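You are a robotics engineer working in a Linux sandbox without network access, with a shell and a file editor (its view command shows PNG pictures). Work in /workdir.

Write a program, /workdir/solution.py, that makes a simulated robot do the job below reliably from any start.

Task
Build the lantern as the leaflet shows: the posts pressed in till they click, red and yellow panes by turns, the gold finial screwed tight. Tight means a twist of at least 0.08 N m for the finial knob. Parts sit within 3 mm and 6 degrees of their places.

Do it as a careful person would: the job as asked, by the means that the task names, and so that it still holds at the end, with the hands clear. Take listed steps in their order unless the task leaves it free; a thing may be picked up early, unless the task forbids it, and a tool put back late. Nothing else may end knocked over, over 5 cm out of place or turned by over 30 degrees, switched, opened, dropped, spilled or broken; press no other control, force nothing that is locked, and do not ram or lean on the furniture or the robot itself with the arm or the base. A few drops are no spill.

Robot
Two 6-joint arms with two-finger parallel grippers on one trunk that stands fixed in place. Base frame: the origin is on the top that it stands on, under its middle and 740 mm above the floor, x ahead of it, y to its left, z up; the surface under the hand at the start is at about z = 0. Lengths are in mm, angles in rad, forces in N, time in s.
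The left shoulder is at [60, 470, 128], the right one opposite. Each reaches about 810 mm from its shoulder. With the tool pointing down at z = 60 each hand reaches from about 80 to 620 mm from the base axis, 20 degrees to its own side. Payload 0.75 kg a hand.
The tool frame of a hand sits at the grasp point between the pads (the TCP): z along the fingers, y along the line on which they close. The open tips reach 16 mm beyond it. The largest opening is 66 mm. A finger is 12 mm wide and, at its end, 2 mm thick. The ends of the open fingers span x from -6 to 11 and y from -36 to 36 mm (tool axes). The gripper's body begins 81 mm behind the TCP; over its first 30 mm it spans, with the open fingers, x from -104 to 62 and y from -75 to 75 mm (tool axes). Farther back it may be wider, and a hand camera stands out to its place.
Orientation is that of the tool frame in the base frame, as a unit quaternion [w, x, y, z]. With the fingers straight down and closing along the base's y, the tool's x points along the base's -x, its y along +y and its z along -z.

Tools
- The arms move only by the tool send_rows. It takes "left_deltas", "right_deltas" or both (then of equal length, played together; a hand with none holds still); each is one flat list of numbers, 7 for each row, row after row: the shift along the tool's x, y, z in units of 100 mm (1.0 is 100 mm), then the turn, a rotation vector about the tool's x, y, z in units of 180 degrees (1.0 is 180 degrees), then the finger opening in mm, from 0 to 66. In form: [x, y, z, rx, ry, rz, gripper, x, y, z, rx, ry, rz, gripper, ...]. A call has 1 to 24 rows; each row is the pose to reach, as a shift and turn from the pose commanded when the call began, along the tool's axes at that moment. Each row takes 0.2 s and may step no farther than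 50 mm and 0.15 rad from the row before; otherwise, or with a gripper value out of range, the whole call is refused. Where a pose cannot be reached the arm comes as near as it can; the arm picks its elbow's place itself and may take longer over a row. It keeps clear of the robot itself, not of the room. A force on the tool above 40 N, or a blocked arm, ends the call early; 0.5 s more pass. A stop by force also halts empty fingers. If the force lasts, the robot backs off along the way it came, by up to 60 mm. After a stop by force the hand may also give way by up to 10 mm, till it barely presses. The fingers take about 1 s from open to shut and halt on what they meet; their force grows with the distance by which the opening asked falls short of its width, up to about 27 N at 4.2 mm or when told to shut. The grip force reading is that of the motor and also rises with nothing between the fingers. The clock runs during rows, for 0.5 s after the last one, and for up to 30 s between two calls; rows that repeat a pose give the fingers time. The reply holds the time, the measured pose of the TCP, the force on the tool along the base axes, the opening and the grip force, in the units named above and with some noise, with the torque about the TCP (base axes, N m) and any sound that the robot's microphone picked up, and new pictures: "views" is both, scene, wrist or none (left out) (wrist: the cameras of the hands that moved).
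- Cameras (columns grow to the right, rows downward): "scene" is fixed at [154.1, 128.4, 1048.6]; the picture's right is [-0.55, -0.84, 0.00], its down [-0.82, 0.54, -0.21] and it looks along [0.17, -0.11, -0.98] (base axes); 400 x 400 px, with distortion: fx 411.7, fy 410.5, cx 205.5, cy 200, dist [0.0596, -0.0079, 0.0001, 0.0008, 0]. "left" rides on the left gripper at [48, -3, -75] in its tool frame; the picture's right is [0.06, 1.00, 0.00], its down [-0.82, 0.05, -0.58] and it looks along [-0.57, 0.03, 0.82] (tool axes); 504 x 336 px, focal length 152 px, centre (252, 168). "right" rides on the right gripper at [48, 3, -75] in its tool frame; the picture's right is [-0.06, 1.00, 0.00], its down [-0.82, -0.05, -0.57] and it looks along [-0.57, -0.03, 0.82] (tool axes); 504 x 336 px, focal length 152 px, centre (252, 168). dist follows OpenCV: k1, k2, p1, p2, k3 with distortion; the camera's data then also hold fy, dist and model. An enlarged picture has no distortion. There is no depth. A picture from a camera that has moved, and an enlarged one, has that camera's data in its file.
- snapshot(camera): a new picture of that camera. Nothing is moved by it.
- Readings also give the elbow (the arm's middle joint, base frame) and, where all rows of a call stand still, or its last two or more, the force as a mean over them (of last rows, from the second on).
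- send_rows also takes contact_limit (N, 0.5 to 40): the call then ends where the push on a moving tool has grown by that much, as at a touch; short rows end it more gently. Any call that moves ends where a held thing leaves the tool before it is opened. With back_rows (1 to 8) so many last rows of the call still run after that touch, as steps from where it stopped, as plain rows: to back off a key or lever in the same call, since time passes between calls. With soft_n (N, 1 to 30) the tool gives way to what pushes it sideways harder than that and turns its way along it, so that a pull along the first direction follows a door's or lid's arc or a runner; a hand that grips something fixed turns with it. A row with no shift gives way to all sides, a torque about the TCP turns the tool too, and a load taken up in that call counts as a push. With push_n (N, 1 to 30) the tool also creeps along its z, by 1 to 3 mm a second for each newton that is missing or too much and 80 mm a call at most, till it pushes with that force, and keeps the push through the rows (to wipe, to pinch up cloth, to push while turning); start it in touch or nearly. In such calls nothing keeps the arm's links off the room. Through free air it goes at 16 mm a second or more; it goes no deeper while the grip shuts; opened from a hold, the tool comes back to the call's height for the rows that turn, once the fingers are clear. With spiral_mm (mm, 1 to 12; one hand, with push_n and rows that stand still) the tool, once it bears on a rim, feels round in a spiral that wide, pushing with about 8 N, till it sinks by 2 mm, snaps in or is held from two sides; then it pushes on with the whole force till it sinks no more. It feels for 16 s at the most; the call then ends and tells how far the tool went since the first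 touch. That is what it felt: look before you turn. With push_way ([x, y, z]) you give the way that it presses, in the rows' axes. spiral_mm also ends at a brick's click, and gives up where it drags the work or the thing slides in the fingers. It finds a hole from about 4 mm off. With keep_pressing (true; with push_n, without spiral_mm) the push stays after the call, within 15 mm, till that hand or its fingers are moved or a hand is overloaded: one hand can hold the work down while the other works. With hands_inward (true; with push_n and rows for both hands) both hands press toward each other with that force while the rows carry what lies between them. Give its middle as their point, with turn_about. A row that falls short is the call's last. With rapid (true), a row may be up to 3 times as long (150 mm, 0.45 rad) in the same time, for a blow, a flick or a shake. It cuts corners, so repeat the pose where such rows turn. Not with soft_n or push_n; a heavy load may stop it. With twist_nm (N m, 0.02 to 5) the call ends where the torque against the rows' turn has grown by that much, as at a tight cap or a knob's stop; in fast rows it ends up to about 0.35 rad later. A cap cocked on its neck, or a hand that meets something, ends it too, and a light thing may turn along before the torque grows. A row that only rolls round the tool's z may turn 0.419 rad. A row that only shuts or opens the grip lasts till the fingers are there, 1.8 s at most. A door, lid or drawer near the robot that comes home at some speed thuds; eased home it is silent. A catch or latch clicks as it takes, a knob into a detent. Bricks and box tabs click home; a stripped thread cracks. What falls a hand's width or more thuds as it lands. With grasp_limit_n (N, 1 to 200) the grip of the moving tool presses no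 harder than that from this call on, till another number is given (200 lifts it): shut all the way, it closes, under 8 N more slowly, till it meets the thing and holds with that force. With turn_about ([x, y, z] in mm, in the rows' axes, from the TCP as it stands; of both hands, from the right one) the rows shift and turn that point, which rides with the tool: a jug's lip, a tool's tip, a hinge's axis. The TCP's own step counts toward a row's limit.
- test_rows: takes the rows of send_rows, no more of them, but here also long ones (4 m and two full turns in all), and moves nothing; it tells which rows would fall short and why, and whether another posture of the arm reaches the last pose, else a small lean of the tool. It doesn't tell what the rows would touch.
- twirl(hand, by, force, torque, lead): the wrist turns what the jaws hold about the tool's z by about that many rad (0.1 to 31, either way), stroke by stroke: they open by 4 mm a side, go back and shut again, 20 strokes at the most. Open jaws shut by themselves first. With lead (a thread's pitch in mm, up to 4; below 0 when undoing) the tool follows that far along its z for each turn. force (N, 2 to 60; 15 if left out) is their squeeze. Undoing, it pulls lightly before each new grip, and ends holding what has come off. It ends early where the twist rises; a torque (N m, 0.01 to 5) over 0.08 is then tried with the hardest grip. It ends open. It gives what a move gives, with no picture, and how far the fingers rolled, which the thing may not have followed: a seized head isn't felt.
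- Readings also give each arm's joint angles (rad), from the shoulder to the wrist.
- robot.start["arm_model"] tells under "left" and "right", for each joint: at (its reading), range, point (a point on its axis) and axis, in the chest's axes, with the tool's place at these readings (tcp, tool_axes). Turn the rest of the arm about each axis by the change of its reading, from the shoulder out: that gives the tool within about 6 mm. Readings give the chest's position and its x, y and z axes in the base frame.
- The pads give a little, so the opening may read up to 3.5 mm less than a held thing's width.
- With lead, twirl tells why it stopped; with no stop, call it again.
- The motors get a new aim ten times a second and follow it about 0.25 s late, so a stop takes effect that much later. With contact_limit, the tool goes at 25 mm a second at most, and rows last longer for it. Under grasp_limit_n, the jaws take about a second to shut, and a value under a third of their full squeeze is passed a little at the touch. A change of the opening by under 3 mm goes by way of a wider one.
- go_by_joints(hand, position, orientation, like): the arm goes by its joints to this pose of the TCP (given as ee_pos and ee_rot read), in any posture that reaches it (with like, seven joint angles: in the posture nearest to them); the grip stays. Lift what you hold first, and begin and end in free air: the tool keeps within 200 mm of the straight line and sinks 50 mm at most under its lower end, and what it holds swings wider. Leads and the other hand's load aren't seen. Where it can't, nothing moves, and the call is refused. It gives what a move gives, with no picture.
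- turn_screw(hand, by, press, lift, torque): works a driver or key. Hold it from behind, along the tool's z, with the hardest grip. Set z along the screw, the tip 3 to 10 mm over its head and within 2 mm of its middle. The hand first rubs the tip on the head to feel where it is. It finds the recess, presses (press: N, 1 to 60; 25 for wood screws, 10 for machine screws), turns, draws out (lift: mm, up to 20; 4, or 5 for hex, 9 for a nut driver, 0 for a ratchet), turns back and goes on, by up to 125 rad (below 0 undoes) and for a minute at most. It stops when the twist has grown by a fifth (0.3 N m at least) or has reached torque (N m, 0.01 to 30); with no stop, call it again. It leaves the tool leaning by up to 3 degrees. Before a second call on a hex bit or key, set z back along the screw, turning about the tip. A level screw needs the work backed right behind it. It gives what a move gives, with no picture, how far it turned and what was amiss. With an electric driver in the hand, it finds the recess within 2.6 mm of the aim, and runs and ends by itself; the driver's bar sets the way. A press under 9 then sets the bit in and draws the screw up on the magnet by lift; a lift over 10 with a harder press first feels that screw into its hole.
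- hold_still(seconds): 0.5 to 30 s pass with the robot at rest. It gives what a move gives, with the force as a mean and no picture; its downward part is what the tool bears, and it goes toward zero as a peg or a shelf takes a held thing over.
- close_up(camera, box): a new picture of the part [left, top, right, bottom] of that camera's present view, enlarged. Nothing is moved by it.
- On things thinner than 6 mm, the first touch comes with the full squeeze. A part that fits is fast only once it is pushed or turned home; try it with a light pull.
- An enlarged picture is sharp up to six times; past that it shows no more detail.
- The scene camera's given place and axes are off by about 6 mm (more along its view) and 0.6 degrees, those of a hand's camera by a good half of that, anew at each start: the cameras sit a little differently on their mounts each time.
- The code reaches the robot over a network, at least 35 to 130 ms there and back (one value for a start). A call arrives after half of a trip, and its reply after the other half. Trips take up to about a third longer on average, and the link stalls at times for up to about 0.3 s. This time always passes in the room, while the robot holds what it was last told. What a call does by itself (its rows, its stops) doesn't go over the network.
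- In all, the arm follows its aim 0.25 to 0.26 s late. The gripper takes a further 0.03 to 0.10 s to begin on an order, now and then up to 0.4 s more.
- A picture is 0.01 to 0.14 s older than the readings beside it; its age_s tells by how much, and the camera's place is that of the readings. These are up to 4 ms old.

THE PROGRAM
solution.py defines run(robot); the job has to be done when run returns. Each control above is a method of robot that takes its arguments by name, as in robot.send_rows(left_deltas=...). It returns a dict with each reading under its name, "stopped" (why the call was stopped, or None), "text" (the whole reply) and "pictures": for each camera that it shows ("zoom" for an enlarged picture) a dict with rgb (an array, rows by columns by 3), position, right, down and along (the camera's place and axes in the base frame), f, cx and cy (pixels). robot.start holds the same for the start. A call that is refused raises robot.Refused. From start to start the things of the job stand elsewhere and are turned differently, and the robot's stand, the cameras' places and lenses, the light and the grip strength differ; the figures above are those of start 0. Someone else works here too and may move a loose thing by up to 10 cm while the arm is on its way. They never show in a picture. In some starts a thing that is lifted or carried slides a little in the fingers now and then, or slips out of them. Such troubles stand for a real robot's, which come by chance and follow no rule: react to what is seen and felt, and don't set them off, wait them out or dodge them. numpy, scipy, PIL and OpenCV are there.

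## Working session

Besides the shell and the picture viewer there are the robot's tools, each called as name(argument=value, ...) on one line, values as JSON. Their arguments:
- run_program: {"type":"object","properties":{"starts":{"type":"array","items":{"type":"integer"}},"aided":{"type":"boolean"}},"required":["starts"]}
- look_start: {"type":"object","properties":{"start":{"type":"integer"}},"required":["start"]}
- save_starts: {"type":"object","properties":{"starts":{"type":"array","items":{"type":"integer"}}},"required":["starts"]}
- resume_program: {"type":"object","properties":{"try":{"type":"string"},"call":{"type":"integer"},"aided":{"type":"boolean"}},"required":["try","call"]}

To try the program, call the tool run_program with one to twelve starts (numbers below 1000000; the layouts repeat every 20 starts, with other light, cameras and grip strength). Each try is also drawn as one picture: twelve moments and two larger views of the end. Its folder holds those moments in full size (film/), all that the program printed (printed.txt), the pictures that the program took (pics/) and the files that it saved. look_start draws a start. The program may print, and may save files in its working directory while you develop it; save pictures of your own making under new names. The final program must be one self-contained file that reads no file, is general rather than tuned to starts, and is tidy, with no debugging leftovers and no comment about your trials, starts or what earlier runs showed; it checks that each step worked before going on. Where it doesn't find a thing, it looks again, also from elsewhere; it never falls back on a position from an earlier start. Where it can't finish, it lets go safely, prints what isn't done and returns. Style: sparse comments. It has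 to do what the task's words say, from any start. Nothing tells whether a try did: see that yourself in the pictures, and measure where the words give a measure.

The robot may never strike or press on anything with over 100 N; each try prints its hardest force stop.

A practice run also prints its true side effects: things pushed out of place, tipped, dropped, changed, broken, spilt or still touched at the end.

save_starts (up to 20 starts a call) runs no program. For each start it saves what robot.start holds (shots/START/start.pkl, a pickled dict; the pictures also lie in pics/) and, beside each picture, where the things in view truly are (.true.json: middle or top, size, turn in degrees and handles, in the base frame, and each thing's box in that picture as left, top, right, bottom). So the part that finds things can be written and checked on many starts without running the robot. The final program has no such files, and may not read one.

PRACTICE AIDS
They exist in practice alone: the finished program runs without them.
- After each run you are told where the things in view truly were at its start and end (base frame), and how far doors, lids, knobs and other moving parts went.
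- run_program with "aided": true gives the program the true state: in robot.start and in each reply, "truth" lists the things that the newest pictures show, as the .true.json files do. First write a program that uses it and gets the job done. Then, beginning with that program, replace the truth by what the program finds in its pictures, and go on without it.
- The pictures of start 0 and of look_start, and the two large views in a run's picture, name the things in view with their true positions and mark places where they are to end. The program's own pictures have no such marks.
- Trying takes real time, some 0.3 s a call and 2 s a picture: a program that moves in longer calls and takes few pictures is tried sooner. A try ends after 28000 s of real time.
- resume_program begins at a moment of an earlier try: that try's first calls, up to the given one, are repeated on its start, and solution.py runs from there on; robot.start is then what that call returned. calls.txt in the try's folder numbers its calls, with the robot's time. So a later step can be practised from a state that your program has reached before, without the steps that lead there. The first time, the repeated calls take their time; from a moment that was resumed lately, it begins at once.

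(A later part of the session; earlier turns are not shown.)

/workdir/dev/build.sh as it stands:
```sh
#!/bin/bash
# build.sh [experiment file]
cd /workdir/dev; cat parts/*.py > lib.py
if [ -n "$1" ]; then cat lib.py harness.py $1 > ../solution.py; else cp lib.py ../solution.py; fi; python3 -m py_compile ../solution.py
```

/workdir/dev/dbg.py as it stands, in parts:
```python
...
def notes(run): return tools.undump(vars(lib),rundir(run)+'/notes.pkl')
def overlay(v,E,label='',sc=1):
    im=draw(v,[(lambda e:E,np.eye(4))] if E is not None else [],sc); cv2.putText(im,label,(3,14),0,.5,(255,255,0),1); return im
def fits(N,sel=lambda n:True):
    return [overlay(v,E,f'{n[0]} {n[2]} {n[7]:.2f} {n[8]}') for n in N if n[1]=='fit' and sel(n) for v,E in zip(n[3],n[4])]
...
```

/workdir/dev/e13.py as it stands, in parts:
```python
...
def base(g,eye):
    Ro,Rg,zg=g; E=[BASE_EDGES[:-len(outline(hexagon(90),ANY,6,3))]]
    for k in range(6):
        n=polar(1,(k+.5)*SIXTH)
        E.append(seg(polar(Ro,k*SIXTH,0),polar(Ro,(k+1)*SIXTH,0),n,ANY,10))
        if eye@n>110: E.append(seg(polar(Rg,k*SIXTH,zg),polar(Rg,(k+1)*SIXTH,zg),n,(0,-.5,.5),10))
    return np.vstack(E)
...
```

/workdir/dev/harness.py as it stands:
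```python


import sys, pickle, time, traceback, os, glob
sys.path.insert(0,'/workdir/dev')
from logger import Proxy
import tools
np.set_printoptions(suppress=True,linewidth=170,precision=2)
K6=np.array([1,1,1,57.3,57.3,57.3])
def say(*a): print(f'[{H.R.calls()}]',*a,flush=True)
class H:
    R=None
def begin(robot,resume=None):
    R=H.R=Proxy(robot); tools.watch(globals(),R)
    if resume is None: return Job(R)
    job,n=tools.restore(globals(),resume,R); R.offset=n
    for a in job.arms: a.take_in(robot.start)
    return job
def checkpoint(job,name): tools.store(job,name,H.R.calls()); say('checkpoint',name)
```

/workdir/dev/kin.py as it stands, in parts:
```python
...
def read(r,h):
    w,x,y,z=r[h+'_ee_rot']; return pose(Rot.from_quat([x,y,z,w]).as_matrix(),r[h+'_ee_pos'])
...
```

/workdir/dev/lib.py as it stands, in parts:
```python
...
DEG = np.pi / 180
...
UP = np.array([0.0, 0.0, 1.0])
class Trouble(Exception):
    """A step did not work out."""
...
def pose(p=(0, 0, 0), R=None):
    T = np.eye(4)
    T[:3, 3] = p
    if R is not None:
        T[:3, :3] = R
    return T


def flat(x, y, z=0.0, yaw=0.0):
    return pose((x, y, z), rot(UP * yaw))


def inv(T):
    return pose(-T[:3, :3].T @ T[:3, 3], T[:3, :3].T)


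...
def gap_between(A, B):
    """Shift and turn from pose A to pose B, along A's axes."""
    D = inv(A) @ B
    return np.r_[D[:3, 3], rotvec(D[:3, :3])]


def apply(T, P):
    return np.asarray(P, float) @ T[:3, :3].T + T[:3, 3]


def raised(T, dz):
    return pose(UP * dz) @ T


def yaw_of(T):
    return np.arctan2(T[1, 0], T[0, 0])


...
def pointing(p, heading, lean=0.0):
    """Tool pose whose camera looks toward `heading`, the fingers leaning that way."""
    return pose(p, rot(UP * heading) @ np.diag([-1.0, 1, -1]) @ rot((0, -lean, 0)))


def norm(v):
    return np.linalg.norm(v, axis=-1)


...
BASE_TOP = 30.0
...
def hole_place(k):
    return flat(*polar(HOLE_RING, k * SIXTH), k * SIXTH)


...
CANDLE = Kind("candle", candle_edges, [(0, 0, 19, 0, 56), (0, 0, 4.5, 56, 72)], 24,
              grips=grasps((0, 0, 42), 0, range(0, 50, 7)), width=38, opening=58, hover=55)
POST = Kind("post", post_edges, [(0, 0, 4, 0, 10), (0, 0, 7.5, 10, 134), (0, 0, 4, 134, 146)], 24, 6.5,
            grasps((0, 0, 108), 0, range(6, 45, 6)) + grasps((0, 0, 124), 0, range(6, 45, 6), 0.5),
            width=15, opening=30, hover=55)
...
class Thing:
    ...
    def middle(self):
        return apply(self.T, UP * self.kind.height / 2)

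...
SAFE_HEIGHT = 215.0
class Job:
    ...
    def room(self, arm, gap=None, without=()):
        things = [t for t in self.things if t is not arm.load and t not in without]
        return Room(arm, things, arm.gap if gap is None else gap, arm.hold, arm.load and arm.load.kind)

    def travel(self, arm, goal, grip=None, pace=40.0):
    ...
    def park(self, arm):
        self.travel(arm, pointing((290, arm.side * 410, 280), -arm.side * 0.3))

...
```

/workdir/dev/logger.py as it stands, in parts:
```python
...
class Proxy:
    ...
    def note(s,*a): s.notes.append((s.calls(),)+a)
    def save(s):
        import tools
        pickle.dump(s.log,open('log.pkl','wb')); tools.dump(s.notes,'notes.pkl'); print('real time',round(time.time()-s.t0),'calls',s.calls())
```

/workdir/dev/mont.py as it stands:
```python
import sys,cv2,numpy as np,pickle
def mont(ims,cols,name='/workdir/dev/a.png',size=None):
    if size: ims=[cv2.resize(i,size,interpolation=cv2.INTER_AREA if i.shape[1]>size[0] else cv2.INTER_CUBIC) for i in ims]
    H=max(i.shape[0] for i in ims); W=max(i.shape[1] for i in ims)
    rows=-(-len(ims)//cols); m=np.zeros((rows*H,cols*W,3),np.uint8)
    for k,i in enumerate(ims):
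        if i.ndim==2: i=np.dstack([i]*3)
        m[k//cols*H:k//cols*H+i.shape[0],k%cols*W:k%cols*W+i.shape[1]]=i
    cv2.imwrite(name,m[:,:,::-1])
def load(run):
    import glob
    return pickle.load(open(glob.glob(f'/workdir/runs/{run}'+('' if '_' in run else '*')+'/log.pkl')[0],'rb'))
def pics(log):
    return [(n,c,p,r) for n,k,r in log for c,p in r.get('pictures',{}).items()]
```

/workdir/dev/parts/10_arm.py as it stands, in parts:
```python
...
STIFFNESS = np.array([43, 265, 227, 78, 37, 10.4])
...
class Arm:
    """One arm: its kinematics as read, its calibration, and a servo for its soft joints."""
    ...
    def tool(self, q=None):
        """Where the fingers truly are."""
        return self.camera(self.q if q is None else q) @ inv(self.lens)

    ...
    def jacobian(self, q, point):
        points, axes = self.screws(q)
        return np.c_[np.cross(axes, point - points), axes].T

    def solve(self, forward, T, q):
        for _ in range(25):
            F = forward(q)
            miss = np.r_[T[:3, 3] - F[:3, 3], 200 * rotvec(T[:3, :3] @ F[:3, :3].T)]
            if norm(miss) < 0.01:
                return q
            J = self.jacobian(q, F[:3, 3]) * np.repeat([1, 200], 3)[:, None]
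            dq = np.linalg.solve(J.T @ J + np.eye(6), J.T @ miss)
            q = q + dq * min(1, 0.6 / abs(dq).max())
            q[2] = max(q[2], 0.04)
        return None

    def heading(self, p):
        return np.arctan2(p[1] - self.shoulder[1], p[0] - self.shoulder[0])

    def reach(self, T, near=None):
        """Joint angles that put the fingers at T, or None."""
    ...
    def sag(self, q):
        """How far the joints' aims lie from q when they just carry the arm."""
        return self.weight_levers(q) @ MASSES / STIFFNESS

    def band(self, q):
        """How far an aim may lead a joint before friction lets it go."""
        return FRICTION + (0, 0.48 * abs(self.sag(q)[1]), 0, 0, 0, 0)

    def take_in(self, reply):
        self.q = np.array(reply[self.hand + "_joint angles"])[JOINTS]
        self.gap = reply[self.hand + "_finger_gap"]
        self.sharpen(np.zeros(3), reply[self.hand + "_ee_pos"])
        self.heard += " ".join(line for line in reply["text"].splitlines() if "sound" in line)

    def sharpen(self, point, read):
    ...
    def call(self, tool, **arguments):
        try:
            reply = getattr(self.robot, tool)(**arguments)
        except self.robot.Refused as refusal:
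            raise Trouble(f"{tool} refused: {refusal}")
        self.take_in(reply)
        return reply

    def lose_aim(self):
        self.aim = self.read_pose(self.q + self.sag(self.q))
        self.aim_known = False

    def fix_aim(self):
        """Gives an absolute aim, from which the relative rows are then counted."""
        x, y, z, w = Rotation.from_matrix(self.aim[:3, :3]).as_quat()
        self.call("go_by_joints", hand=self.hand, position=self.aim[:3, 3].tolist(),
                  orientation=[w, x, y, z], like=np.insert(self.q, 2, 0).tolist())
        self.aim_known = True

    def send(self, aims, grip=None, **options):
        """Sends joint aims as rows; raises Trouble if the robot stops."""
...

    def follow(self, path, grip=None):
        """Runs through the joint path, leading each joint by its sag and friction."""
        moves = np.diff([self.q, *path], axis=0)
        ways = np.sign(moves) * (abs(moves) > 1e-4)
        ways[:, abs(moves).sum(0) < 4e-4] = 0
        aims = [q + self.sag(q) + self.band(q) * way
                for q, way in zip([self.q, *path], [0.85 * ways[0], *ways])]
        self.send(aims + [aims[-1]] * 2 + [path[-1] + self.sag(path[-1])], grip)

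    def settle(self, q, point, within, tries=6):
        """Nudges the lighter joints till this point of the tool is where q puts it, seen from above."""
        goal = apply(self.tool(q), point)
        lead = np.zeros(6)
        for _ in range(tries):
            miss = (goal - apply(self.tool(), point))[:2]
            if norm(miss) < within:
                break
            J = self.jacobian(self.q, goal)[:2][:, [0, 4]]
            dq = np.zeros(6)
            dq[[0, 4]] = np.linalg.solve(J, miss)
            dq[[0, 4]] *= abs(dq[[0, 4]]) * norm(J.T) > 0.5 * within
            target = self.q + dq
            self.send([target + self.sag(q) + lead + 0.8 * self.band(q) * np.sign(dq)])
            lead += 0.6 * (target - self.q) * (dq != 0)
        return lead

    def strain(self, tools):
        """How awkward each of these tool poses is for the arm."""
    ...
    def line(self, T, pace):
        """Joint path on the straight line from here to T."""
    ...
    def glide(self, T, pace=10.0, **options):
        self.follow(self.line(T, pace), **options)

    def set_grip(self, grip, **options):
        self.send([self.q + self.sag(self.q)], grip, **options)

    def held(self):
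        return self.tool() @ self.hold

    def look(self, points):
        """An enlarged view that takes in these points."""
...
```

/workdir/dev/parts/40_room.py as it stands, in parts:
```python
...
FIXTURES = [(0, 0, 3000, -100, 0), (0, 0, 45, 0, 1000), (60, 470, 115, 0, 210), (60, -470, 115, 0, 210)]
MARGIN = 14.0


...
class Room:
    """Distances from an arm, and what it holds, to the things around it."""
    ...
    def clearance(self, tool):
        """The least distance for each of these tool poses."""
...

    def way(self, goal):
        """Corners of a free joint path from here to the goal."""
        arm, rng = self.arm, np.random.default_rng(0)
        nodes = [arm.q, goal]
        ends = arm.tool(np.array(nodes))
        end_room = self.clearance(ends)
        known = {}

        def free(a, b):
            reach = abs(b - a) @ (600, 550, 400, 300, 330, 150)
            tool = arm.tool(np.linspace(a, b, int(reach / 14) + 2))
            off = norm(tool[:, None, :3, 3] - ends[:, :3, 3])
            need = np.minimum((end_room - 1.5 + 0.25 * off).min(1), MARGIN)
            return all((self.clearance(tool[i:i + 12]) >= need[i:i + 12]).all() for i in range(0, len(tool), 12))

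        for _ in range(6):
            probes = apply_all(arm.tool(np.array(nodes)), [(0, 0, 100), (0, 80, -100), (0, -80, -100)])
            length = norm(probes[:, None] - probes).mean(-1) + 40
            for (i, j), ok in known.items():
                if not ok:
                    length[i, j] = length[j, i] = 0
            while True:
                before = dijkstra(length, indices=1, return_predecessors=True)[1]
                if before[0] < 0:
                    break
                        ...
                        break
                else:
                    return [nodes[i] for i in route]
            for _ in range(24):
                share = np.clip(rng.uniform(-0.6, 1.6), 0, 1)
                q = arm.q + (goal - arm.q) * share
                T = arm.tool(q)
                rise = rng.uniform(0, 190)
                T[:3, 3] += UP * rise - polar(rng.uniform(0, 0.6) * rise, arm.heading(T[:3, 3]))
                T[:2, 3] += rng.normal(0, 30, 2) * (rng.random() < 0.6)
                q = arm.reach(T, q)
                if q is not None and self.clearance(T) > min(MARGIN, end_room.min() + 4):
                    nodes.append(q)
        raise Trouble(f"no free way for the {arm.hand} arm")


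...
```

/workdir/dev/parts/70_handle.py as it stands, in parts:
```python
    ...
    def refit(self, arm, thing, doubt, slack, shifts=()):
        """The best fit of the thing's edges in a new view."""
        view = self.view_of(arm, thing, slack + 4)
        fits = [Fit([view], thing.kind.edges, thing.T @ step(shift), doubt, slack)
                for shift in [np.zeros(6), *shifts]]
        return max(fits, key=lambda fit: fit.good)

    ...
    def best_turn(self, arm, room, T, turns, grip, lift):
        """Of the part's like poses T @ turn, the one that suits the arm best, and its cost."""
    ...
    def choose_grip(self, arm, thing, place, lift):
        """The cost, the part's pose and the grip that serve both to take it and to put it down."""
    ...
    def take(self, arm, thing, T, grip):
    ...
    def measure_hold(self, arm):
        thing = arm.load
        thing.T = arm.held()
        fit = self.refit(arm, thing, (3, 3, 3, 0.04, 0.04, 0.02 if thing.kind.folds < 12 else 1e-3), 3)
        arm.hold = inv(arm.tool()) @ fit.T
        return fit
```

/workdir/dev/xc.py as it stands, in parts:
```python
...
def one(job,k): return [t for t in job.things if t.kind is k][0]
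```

View /workdir/dev/a.png

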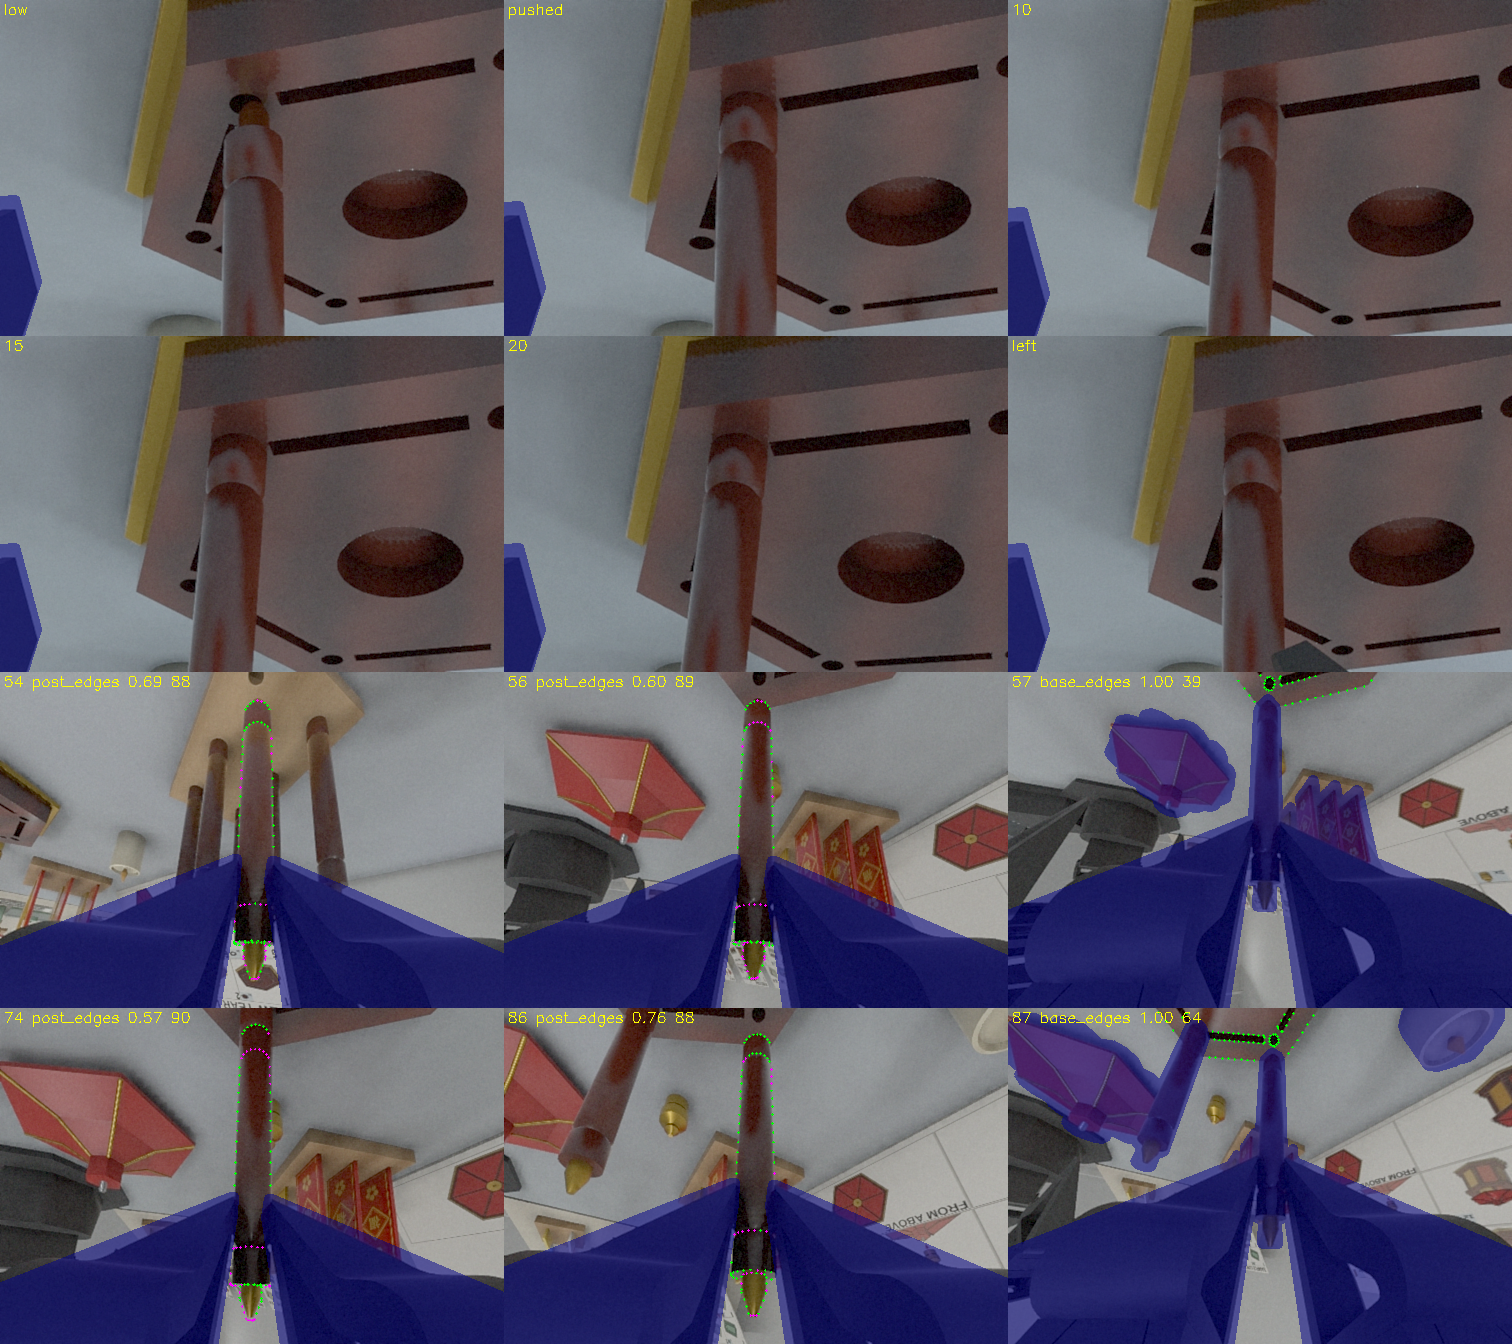

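```bash
cd /workdir/dev; python3 - <<'EOF'
p='parts/10_arm.py'; s=open(p).read()
s=s.replace('''        self.heard += " ".join(line for line in reply["text"].splitlines() if "sound" in line)
''','''        self.heard += str(reply.get("heard", ""))
''')
open(p,'w').write(s)
p='parts/40_room.py'; s=open(p).read()
s=s.replace('''    def way(self, goal):
        """Corners of a free joint path from here to the goal."""
        arm, rng = self.arm, np.random.default_rng(0)
''','''    def way(self, goal):
        """Corners of a free joint path from here to the goal."""
        for margin, widening in ((16, 0.2), (10, 0.1), (5, 0.02)):
            corners = self.search(goal, margin, widening)
            if corners:
                return corners
        raise Trouble(f"no free way for the {self.arm.hand} arm")

    def search(self, goal, margin, widening):
        """A lazy roadmap; near its ends the path may be as tight as they are."""
        arm, rng = self.arm, np.random.default_rng(margin)
''')
s=s.replace("+ 0.25 * off).min(1), MARGIN)","+ widening * off).min(1), margin)").replace("min(MARGIN, end_room.min() + 4)","min(margin, end_room.min() + 4)").replace("MARGIN = 14.0\n","")
s=s.replace("for _ in range(6):\n            probes","for _ in range(5):\n            probes").replace("rng.uniform(0, 0.6) * rise","rng.uniform(0, 1.3) ** 2 * rise")
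s=s.replace('''        raise Trouble(f"no free way for the {arm.hand} arm")
''','''        return None
''')
open(p,'w').write(s)
EOF
cat >> parts/70_handle.py <<'EOF'

    def overlook(self, arm, middle, height=SAFE_HEIGHT):
        """Goes to where the camera has a good view of this point."""
        here = arm.tool()
        tools = []
        for lean in (0, 10, 20, 30, 40):
            for turn in (0, -30, 30, -60, 60):
                T = pointing(middle, arm.heading(middle) + turn * DEG, lean * DEG)
                tools.append(T @ pose((8, 0, -(height - middle[2]) / -T[2, 2])))
        tools = np.array(tools)
        cost = arm.strain(tools) + norm(tools[:, :3, 3] - here[:3, 3]) / 300 + 4 * (1 + tools[:, 2, 2])
        cost[self.room(arm).clearance(tools) < 16] = np.inf
        for k in np.argsort(cost)[:4]:
            q = arm.reach(tools[k]) if np.isfinite(cost[k]) else None
            if q is not None:
                return self.travel(arm, q)
        raise Trouble(f"the {arm.hand} camera finds no place to look from")

    def shift_base(self, T):
        """Takes the base, and all that stands on it, to be at T."""
        change = flat(*T[:2, 3], BASE_TOP, yaw_of(T)) @ inv(self.base.T)
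        for thing in self.things:
            if thing.placed or thing is self.base:
                thing.T = change @ thing.T

    def check_base(self, arm):
        self.overlook(arm, self.base.T[:3, 3])
        fit = self.refit(arm, self.base, (8, 8, 1, 0.004, 0.004, 0.08), 8)
        self.shift_base(fit.T)
        return fit
EOF
cat >> xc.py <<'EOF'
def text(r): return [l[:90] for l in r['text'].splitlines() if any(w in l for w in('heard','stopped','since'))  and not l.startswith('right_')]
def guarded(body,resume=None):
    def run(robot):
        job=begin(robot,resume)
        try: body(job)
        except Exception: print(''.join(traceback.format_exc().splitlines(True)[-7:])); checkpoint(job,'fail')
        finally: H.R.save()
    return run
def spiral(a,push=5,mm=3):
    down=a.tool()[:3,:3].T@-UP
    r=a.call('send_rows',**{a.hand+'_deltas':[0,0,0,0,0,0,0]*2},push_n=push,spiral_mm=mm,push_way=down.tolist()); a.lose_aim(); return r
def to_place(job,a,thing,place,lift):
    k=thing.kind; B=job.base.T
    P,c=job.best_turn(a,Room(a,[t for t in job.things if t is not thing],k.width+12),place,k.turns,inv(a.hold),lift)
    job.travel(a,raised(P,lift)@inv(a.hold))
    h0=a.hold.copy(); f=job.measure_hold(a); say('hold',gap_between(h0,a.hold)*K6,round(f.share,2))
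    f=job.refit(a,job.base,(1,1,.7,.004,.004,.004),2.5); say('base',gap_between(B,f.T)*K6,round(f.share,2),f.seen)
    return f.T@inv(B)@P
def fetch(job,a,things,place,lift):
    opts=[(job.choose_grip(a,t,place,lift),t) for t in sorted(things,key=lambda t:norm(t.T[:3,3]-a.shoulder))[:2]]
    (c,T,G),t=min(opts,key=lambda o:o[0][0]); say(t.kind.name,'cost %.1f lean %.0f'%(c,np.arccos(-G[2,2])/DEG))
    job.take(a,t,T,G); h0=a.hold.copy(); f=job.measure_hold(a); say('hold',gap_between(inv(G),h0)*K6,gap_between(h0,a.hold)*K6,round(f.share,2),a.gap)
    return t
def leave(job,a,thing,P,up=50):
    a.set_grip(thing.kind.width+12); a.load=None; thing.T=P; thing.placed=True
    a.glide(raised(a.tool(),up),12); B=job.base.T
    f=job.check_base(a); say('base moved',gap_between(B,f.T)*K6,round(f.share,2),f.seen)
EOF
cat xc.py > x7.py; cat >> x7.py <<'EOF'
def body(job):
    a,b=job.arms
    t=one(job,CANDLE); place=raised(job.base.T,-10)
    fetch(job,a,[t],place,30); P=to_place(job,a,t,place,30); p=P[:3,3]+UP*10; tip=lambda: (a.held()[:3,3]-p).round(1)
    job.travel(b,pointing((190,-215,150),50*DEG,35*DEG))
    side=lambda tag: H.R.note('side',tag,b.look(p+np.array([(0,0,-15),(0,0,45),(20,0,0),(-20,0,0)])),a.held(),p)
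    path=a.line(raised(P,16)@inv(a.hold),6); a.follow(path); say('tip',tip()); a.settle(path[-1],a.hold[:3,3],.6,4); say('settled',tip()); side('low')
    r=spiral(a); say(text(r),tip()); side('in')
    leave(job,a,t,P); side('left')
    order=sorted(range(6),key=lambda k:-norm((job.base.T@hole_place(k))[:3,3]-a.shoulder))
    for n,k in enumerate(order):
        place=raised(job.base.T@hole_place(k),-10)
        post=fetch(job,a,[t for t in job.things if t.kind is POST and not t.placed],place,35)
        P=to_place(job,a,post,place,35); p=P[:3,3]+UP*10
        off=np.array([(0,2.5,0),(2.5,0,0),(0,-2.5,0),(-2.5,0,0),(2,2,0),(0,0,0)][n])
        path=a.line(pose(off)@raised(P,16)@inv(a.hold),6); a.follow(path); say('tip',tip())
        a.settle(path[-1],a.hold[:3,3],.8,3); say('settled',tip()); side('low')
        for k in range(3):
            a.heard=''; r=spiral(a); say(text(r),tip()); side('pushed')
            if 'snap' in a.heard: break
            a.glide(raised(a.tool(),15),5); a.fix_aim(); h0=a.hold.copy(); f=job.measure_hold(a); say('hold',gap_between(h0,a.hold)*K6,round(f.share,2))
            P=P@flat(0,0,0,0); path=a.line(raised(P,16)@inv(a.hold),6); a.follow(path); a.settle(path[-1],a.hold[:3,3],.8,3); say('settled',tip())
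        else: return
        leave(job,a,post,P)
    job.park(a); job.park(b); checkpoint(job,'posts')
run=guarded(body,'/workdir/runs/010_start0/cp_cal.pkl')
EOF
./build.sh x7.py
```

```text
(no output)
```

resume_program(try="010_start0", call=45)

```text
start 0: the program ran to its end; ended at 264 s after 79 calls; force stops 0; side effects: lantern post is still touched; picture: runs/014_start0/film.png
truly, at the start (base frame, mm): electric candle middle [451.0, -21.0, 36.0], turned -78.0 degrees; red pane middle [397.0, -265.0, 71.0], turned -86.0 degrees; red pane middle [438.0, -262.0, 71.0], turned -86.0 degrees; yellow pane middle [443.0, -342.0, 71.0], turned -86.0 degrees; red pane middle [483.0, -260.0, 71.0], turned -86.0 degrees; yellow pane middle [488.0, -339.0, 71.0], turned -86.0 degrees; lantern frame middle [191.0, 188.0, 7.0], turned -35.0 degrees; lantern roof middle [187.0, -296.0, 35.0], turned 13.0 degrees; lantern post middle [404.0, 239.0, 79.0], turned 110.0 degrees; lantern post middle [422.0, 190.0, 79.0], turned 110.0 degrees; lantern post middle [440.0, 142.0, 79.0], turned 110.0 degrees; lantern post middle [453.0, 257.0, 79.0], turned 110.0 degrees; lantern post middle [471.0, 208.0, 79.0], turned 110.0 degrees; lantern post middle [489.0, 160.0, 79.0], turned 110.0 degrees; finial knob middle [326.0, -220.0, 22.0], turned 84.0 degrees; post holder middle [447.0, 199.0, 9.0], turned -70.0 degrees
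truly, at the end (base frame, mm): electric candle middle [280.0, -52.0, 50.0], turned -122.0 degrees; red pane middle [397.0, -265.0, 71.0], turned -86.0 degrees; yellow pane middle [399.0, -345.0, 71.0], turned -86.0 degrees; red pane middle [438.0, -262.0, 71.0], turned -86.0 degrees; yellow pane middle [443.0, -342.0, 71.0], turned -86.0 degrees; red pane middle [483.0, -260.0, 71.0], turned -86.0 degrees; yellow pane middle [488.0, -339.0, 71.0], turned -86.0 degrees; lantern frame middle [191.0, 188.0, 7.0], turned -35.0 degrees; lantern roof middle [187.0, -296.0, 35.0], turned 13.0 degrees; lantern post middle [285.0, -138.0, 92.0], turned 74.0 degrees; lantern post middle [343.0, -103.0, 104.0], turned 86.0 degrees; lantern post middle [440.0, 142.0, 79.0], turned 110.0 degrees; lantern post middle [453.0, 257.0, 79.0], turned 110.0 degrees; lantern post middle [471.0, 208.0, 79.0], turned 110.0 degrees; lantern post middle [489.0, 160.0, 79.0], turned 110.0 degrees; finial knob middle [326.0, -220.0, 22.0], turned 84.0 degrees
[45] candle cost 1.1 lean 21
[51] hold [-1.38 -0.95  1.4  -0.12  0.34 -0.16] [ 1.37  1.53 -0.88  0.34 -0.28  0.03] 0.65 36.4
[53] hold [-0.2  -0.26  0.43 -0.09 -0.72 -0.01] 0.67
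[54] base [ 0.21 -0.17 -0.08  0.02  0.04  0.01] 0.99 167
[56] tip [0.3 1.3 5.1]
[60] settled [-1.1  0.7  5.5]
[62] ['the left tool went since the first touch: [1.5, -2.9, -0.4]'] [ 2.7 -8.8  0.1]
[68] base moved [ 0.    0.16 -0.19  0.04 -0.01 -0.04] 0.99 307
[69] post cost 2.1 lean 36
[75] hold [-0.03 -0.42  1.15 -0.11 -0.    0.38] [ 1.03 -0.51 -0.62 -0.56 -0.7   0.04] 0.7 13.7
[77] hold [-0.38  0.38 -0.31  0.2   1.74  0.02] 0.6
[78] base [-0.1  -0.38  0.13 -0.02 -0.   -0.01] 1.0 40
[79] tip [-1.   2.1  2.3]
[80] settled [0.1 1.8 2.3]
[82] ['the left tool went since the first touch: [0.4, -1.1, -0.8]', 'heard: snap', 'stopped in row 2 (left hand): it sank and bears again, or is held from two sides; the comm'] [  1.4  -4.4 -12.4]
[88] base moved [ 0.18  0.02 -0.04  0.01 -0.    0.1 ] 1.0 284
[88] post cost 1.9 lean 30
[96] hold [-1.22 -0.26 -0.75 -0.07  0.32 -0.04] [ 1.    0.08 -0.31 -0.24 -0.21  0.02] 0.65 13.7
[98] hold [-0.11  0.09  0.24  0.08 -0.24  0.03] 0.76
[99] base [ 0.11 -0.02 -0.09  0.01 -0.03 -0.04] 1.0 63
[100] tip [1.1 0.8 5.1]
[102] settled [2.4 0.8 5.6]
[104] ['the left tool went since the first touch: [-0.7, 2.5, -2.0]'] [ 4.9 -6.2 -2.6]
[108] hold [-2.71  0.09  1.63 -0.01  2.08  0.03] 0.64
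[111] settled [ 0.2 -0.2  2.7]
[112] ['the left tool went since the first touch: [0.5, -1.8, -1.9]'] [  3.8 -10.6  -2.9]
[116] hold [-6.46  0.35  2.22  0.3   2.85  0.03] 0.67
[118] settled [-0.2 -0.1  3. ]
[119] ['the left tool went since the first touch: [-0.7, 0.9, -1.7]'] [ 2.8 -7.  -2.5]
[123] hold [-2.39  0.05  1.37 -0.01  2.37  0.02] 0.66
[124] settled [-0.1  0.5  0.2]
real time 276 calls 124
```

```bash
cd /workdir/dev; python3 - <<'EOF'
p='parts/10_arm.py'; s=open(p).read()
a=s.index("    def follow("); b=s.index("    def settle(")
s=s[:a]+'''    def follow(self, path, grip=None):
        """Runs through the joint path, leading each joint by its sag and friction."""
        moves = np.diff([self.q, *path], axis=0)
        ways = np.sign(moves) * (abs(moves) > 1e-4)
        ways[:, abs(moves).sum(0) < 4e-4] = 0
        aims = [q + self.sag(q) + self.band(q) * way
                for q, way in zip([self.q, *path], [0.85 * ways[0], *ways])]
        self.send(aims + [aims[-1]] * 2 + [path[-1] + self.sag(path[-1])], grip)

    def give(self, q, point, force):
        """How far the joints' aims must lead q for this point of the tool to exert the force."""
        J = self.jacobian(q, apply(self.tool(q), point))[:3]
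        return J.T @ force / 1000 / STIFFNESS

    def press(self, T, point, force, rows=4):
        """Moves to T and then bears straight down with this force, in N, at the point."""
        path = self.line(T, 3)
        q = path[-1]
        lead = self.sag(q) + self.band(q) * (0, 1, 0, 0, 0, 0)
        load = self.give(q, point, -UP * force)
        self.send([p + lead for p in path] + [q + lead + load * min(k / rows, 1) for k in range(1, rows + 3)])

    def relax(self):
        self.send([self.q + self.sag(self.q)])

'''+s[b:]
open(p,'w').write(s)
EOF
cat >> parts/70_handle.py <<'EOF'

    # ------------------------------------------------------------ putting in

    def peck(self, arm, touch, depth=4.0):
        """Hovers just over the pose of first touch, then dips by the shoulder; tells how far it sank."""
        tip = arm.hold[:3, 3]
        arc_ = arm.jacobian(arm.q, touch[:3, 3])[:3, 1]
        arc_ = arc_ / arc_[2]
        arm.follow(arm.line(pose(arc_ * 4) @ touch @ inv(arm.hold), 4))
        height = arm.held()[2, 3] - touch[2, 3]
        arm.settle(arm.reach(pose(arc_ * height) @ touch @ inv(arm.hold), arm.q), tip, 0.6, 3)
        self.hovered = arm.held()[:3, 3] - touch[:3, 3]
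        height = arm.held()[2, 3] - touch[2, 3]
        dip = np.eye(6)[1] * (height + depth) / -arm.jacobian(arm.q, touch[:3, 3])[2, 1]
        arm.follow([arm.q + dip * k / 3 for k in (1, 2, 3)])
        return touch[2, 3] - arm.held()[2, 3]
EOF
cat >> harness.py <<'EOF'
_follow=Arm.follow
def _logged(s,path,*a,**k):
    q0=s.q.copy(); _follow(s,path,*a,**k); H.R.note('follow',s.hand,q0,np.array(path),s.q.copy(),s.aim_known,s.load.kind.name if s.load else None)
Arm.follow=_logged
EOF
cat xc.py > x7.py; cat >> x7.py <<'EOF'
def body(job):
    a,b=job.arms
    t=one(job,CANDLE); place=raised(job.base.T,-10)
    fetch(job,a,[t],place,30); P=to_place(job,a,t,place,30); p=P[:3,3]+UP*10; tip=lambda: (a.held()[:3,3]-p).round(1)
    job.travel(b,pointing((190,-215,150),50*DEG,35*DEG))
    side=lambda tag: H.R.note('side',tag,b.look(p+np.array([(0,0,-15),(0,0,45),(20,0,0),(-20,0,0)])),a.held(),p)
    a.glide(raised(P,18)@inv(a.hold),6); side('over'); checkpoint(job,'candle')
    for k in range(12):
        d=job.peck(a,raised(P,10)); say('peck',job.hovered.round(1),tip())
        if k<2: side('peck')
        if d>2: break
    else: return
    for F in(1,3): a.press(raised(P,-2)@inv(a.hold),a.hold[:3,3],F); say('press',F,tip())
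    side('in'); a.relax()
    leave(job,a,t,P); side('left')
    order=sorted(range(6),key=lambda k:-norm((job.base.T@hole_place(k))[:3,3]-a.shoulder))
    for n,k in enumerate(order):
        place=raised(job.base.T@hole_place(k),-10)
        post=fetch(job,a,[t for t in job.things if t.kind is POST and not t.placed],place,35)
        P=to_place(job,a,post,place,35); p=P[:3,3]+UP*10
        a.glide(raised(P,18)@inv(a.hold),6); a.heard=''
        for k in range(8):
            d=job.peck(a,raised(P,10)); say('peck',job.hovered.round(1),tip())
            if d>2: break
            side('miss')
        else: return
        for F in(1,3,5,8,12):
            a.press(P@inv(a.hold),a.hold[:3,3],F); say('press',F,tip(),a.heard)
            if a.heard: break
        else: return
        a.relax(); say('relaxed',tip())
        leave(job,a,post,P)
    job.park(a); job.park(b); checkpoint(job,'posts')
run=guarded(body,'/workdir/runs/010_start0/cp_cal.pkl')
EOF
./build.sh x7.py
```

```text
(no output)
```

resume_program(try="010_start0", call=45)

```text
start 0: the program ran to its end; ended at 360 s after 184 calls; force stops 0; side effects: lantern post is still touched; picture: runs/015_start0/film.png
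truly, at the start (base frame, mm): electric candle middle [451.0, -21.0, 36.0], turned -78.0 degrees; red pane middle [397.0, -265.0, 71.0], turned -86.0 degrees; red pane middle [438.0, -262.0, 71.0], turned -86.0 degrees; yellow pane middle [443.0, -342.0, 71.0], turned -86.0 degrees; red pane middle [483.0, -260.0, 71.0], turned -86.0 degrees; yellow pane middle [488.0, -339.0, 71.0], turned -86.0 degrees; lantern frame middle [191.0, 188.0, 7.0], turned -35.0 degrees; lantern roof middle [187.0, -296.0, 35.0], turned 13.0 degrees; lantern post middle [404.0, 239.0, 79.0], turned 110.0 degrees; lantern post middle [422.0, 190.0, 79.0], turned 110.0 degrees; lantern post middle [440.0, 142.0, 79.0], turned 110.0 degrees; lantern post middle [453.0, 257.0, 79.0], turned 110.0 degrees; lantern post middle [471.0, 208.0, 79.0], turned 110.0 degrees; lantern post middle [489.0, 160.0, 79.0], turned 110.0 degrees; finial knob middle [326.0, -220.0, 22.0], turned 84.0 degrees; post holder middle [447.0, 199.0, 9.0], turned -70.0 degrees
truly, at the end (base frame, mm): electric candle middle [286.0, -70.0, 54.0], turned -91.0 degrees; red pane middle [397.0, -265.0, 71.0], turned -86.0 degrees; yellow pane middle [399.0, -345.0, 71.0], turned -86.0 degrees; red pane middle [438.0, -262.0, 71.0], turned -86.0 degrees; yellow pane middle [443.0, -342.0, 71.0], turned -86.0 degrees; red pane middle [483.0, -260.0, 71.0], turned -86.0 degrees; yellow pane middle [488.0, -339.0, 71.0], turned -86.0 degrees; lantern frame middle [191.0, 188.0, 7.0], turned -35.0 degrees; lantern roof middle [187.0, -296.0, 35.0], turned 13.0 degrees; lantern post middle [285.0, -138.0, 92.0], turned 75.0 degrees; lantern post middle [344.0, -104.0, 92.0], turned 90.0 degrees; lantern post middle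 [344.0, -36.0, 92.0], turned 89.0 degrees; lantern post middle [226.0, -104.0, 92.0], turned 60.0 degrees; lantern post middle [282.0, 1.0, 102.0], turned 87.0 degrees; lantern post middle [226.0, -36.0, 92.0], turned 75.0 degrees; finial knob middle [326.0, -220.0, 22.0], turned 84.0 degrees
01 -0.03 -0.01 -0.   -0.02 -0.03] 1.0 46
[89] peck [ 0.5 -0.   2.1] [ 1.  -0.4 -2.8]
[90] press 1 [  0.8  -1.8 -12.4] snap
[91] relaxed [  0.9  -1.7 -12.4]
[95] base moved [-0.1   0.15 -0.2   0.03  0.    0.11] 0.99 287
[95] post cost 1.9 lean 30
[102] hold [-0.18 -0.84 -0.14  0.11 -0.19  0.11] [ 1.1   0.61 -0.22 -0.44 -0.5   0.01] 0.66 13.7
[104] hold [-0.17  0.05 -0.11  0.03  0.28  0.01] 0.71
[105] base [ 0.39  0.27 -0.11  0.02 -0.02 -0.02] 1.0 63
[108] peck [-0.3  0.5 -1. ] [-0.  -0.3 -3.4]
[109] press 1 [ -0.1  -0.5 -12.2] snap
[110] relaxed [ -0.1  -0.4 -12.2]
[114] base moved [ 0.11 -0.25 -0.01 -0.01 -0.03 -0.16] 0.99 263
[114] post cost 0.8 lean 24
[120] hold [ 0.23  0.34  0.99 -0.09  0.04  0.02] [-3.78 -0.32 -0.77 -0.06  2.07  0.02] 0.78 13.7
[123] hold [-0.25  0.17  0.02  0.08  0.08  0.02] 0.7
[124] base [-0.08 -0.2   0.11  0.    0.01  0.02] 0.98 122
[127] peck [-0.4 -0.2  1.1] [ 0.4  0.3 -3.4]
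[128] press 1 [  0.2  -0.6 -12. ] snap
[129] relaxed [  0.1  -0.4 -11.9]
[133] base moved [-0.54  0.33 -0.21  0.03  0.02  0.25] 0.99 237
[133] post cost 0.5 lean 18
[139] hold [-0.24 -0.26  1.5   0.07  0.04  0.2 ] [-3.88  0.07 -1.21 -0.37  2.17  0.04] 0.75 13.7
[141] hold [-0.29 -0.05  0.05 -0.02  0.11  0.05] 0.77
[142] base [ 0.48  0.42 -0.65  0.06 -0.05  0.01] 1.0 137
[147] peck [0.2 0.3 0.1] [-0.6  0.6 -3.9]
[148] press 1 [  0.4  -0.7 -12. ] snap
[149] relaxed [  0.2  -0.6 -11.9]
[153] base moved [ 0.54 -0.44  0.13 -0.    0.05 -0.06] 0.99 212
[153] post cost 0.1 lean 12
[161] hold [ 0.29  0.33  3.1   0.28 -0.13 -0.11] [-3.37  0.07 -1.23 -0.25  1.74  0.03] 0.67 13.7
[163] hold [-0.32 -0.17  0.82 -0.05 -0.36  0.03] 0.8
[164] base [-0.42  0.35 -0.28  0.12  0.02 -0.08] 0.95 155
[168] peck [ 0.7 -0.5  4. ] [-0.   0.9 -4.4]
[169] press 1 [  1.   -0.8 -11.2] snap
[170] relaxed [  1.   -0.8 -11.2]
[174] base moved [-0.04  0.12 -0.07  0.02  0.03 -0.06] 0.99 167
[174] post cost 0.0 lean 6
[182] hold [ 0.96 -0.11  1.73 -0.06 -0.37 -0.08] [ 2.09  0.86 -0.08  0.27 -1.04  0.01] 0.65 13.7
[184] hold [-0.14  0.3   0.17  0.06 -0.08  0.  ] 0.62
[185] base [-0.22  0.72 -0.47 -0.06  0.01 -0.03] 0.91 100
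[190] peck [ 0.1 -0.3  4.5] [ 1.  -2.2  0.5]
[196] peck [ 0.5 -0.8  3. ] [ 1.9 -2.9  0.7]
[202] peck [0.6 0.3 0.6] [ 1.1 -0.9  0.7]
[208] peck [-0.2 -0.5  0.9] [ 0.7 -2.6  0.1]
[213] peck [0.1 0.4 0.4] [ 0.6 -0.4  0.2]
[219] peck [ 0.6 -0.6  0.1] [ 0.9 -2.1 -0.1]
[223] peck [ 0.4 -0.1  3.9] [ 0.7 -1.7 -0.1]
[228] peck [-0.3  0.1  0.4] [ 0.  -0.4 -0.3]
real time 363 calls 229
```

```bash
cd /workdir/dev; head -22 ../runs/015_start0/printed.txt; python3 - <<'EOF'
from dbg import *
N=notes('015')
S=[n for n in N if n[1]=='side']
ims=[overlay(n[3],None,n[2]) for n in S[:1]+S[-10:-7]]+fits(N,lambda n:n[0] in(120,139,179,182,184,185) or 176<=n[0]<=178)+fits(N,lambda n:n[2]=='candle_edges')[:3]
mont(ims[:12],3)
EOF
```

```text
[45] candle cost 1.1 lean 21
[53] hold [ 0.2  -0.29  0.08 -0.1   0.   -0.11] [-0.22  0.8  -0.46  0.33 -0.14  0.01] 0.68 36.4
[55] hold [-0.13 -0.23  0.18 -0.17 -0.5   0.  ] 0.67
[56] base [ 0.05  0.08 -0.29  0.06  0.05 -0.03] 1.0 169
[59] checkpoint candle
[64] peck [-0.6 -1.   2.8] [-0.1 -0.8 -4.1]
[66] press 1 [  0.7  -1.1 -11.2]
[67] press 3 [  0.8  -1.2 -11.3]
[73] base moved [ 0.16  0.06 -0.12  0.01 -0.   -0.01] 0.99 311
[74] post cost 2.1 lean 36
[81] hold [ 1.71  1.11  1.45  0.21 -0.73  0.26] [ 0.77  0.47 -0.81  0.42 -0.11  0.03] 0.66 13.7
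[83] hold [-0.19 -0.01 -0.23  0.    0.97  0.01] 0.62
[84] base [ 0.01 -0.03 -0.01 -0.   -0.02 -0.03] 1.0 46
[89] peck [ 0.5 -0.   2.1] [ 1.  -0.4 -2.8]
[90] press 1 [  0.8  -1.8 -12.4] snap
[91] relaxed [  0.9  -1.7 -12.4]
[95] base moved [-0.1   0.15 -0.2   0.03  0.    0.11] 0.99 287
[95] post cost 1.9 lean 30
[102] hold [-0.18 -0.84 -0.14  0.11 -0.19  0.11] [ 1.1   0.61 -0.22 -0.44 -0.5   0.01] 0.66 13.7
[104] hold [-0.17  0.05 -0.11  0.03  0.28  0.01] 0.71
[105] base [ 0.39  0.27 -0.11  0.02 -0.02 -0.02] 1.0 63
[108] peck [-0.3  0.5 -1. ] [-0.  -0.3 -3.4]
```

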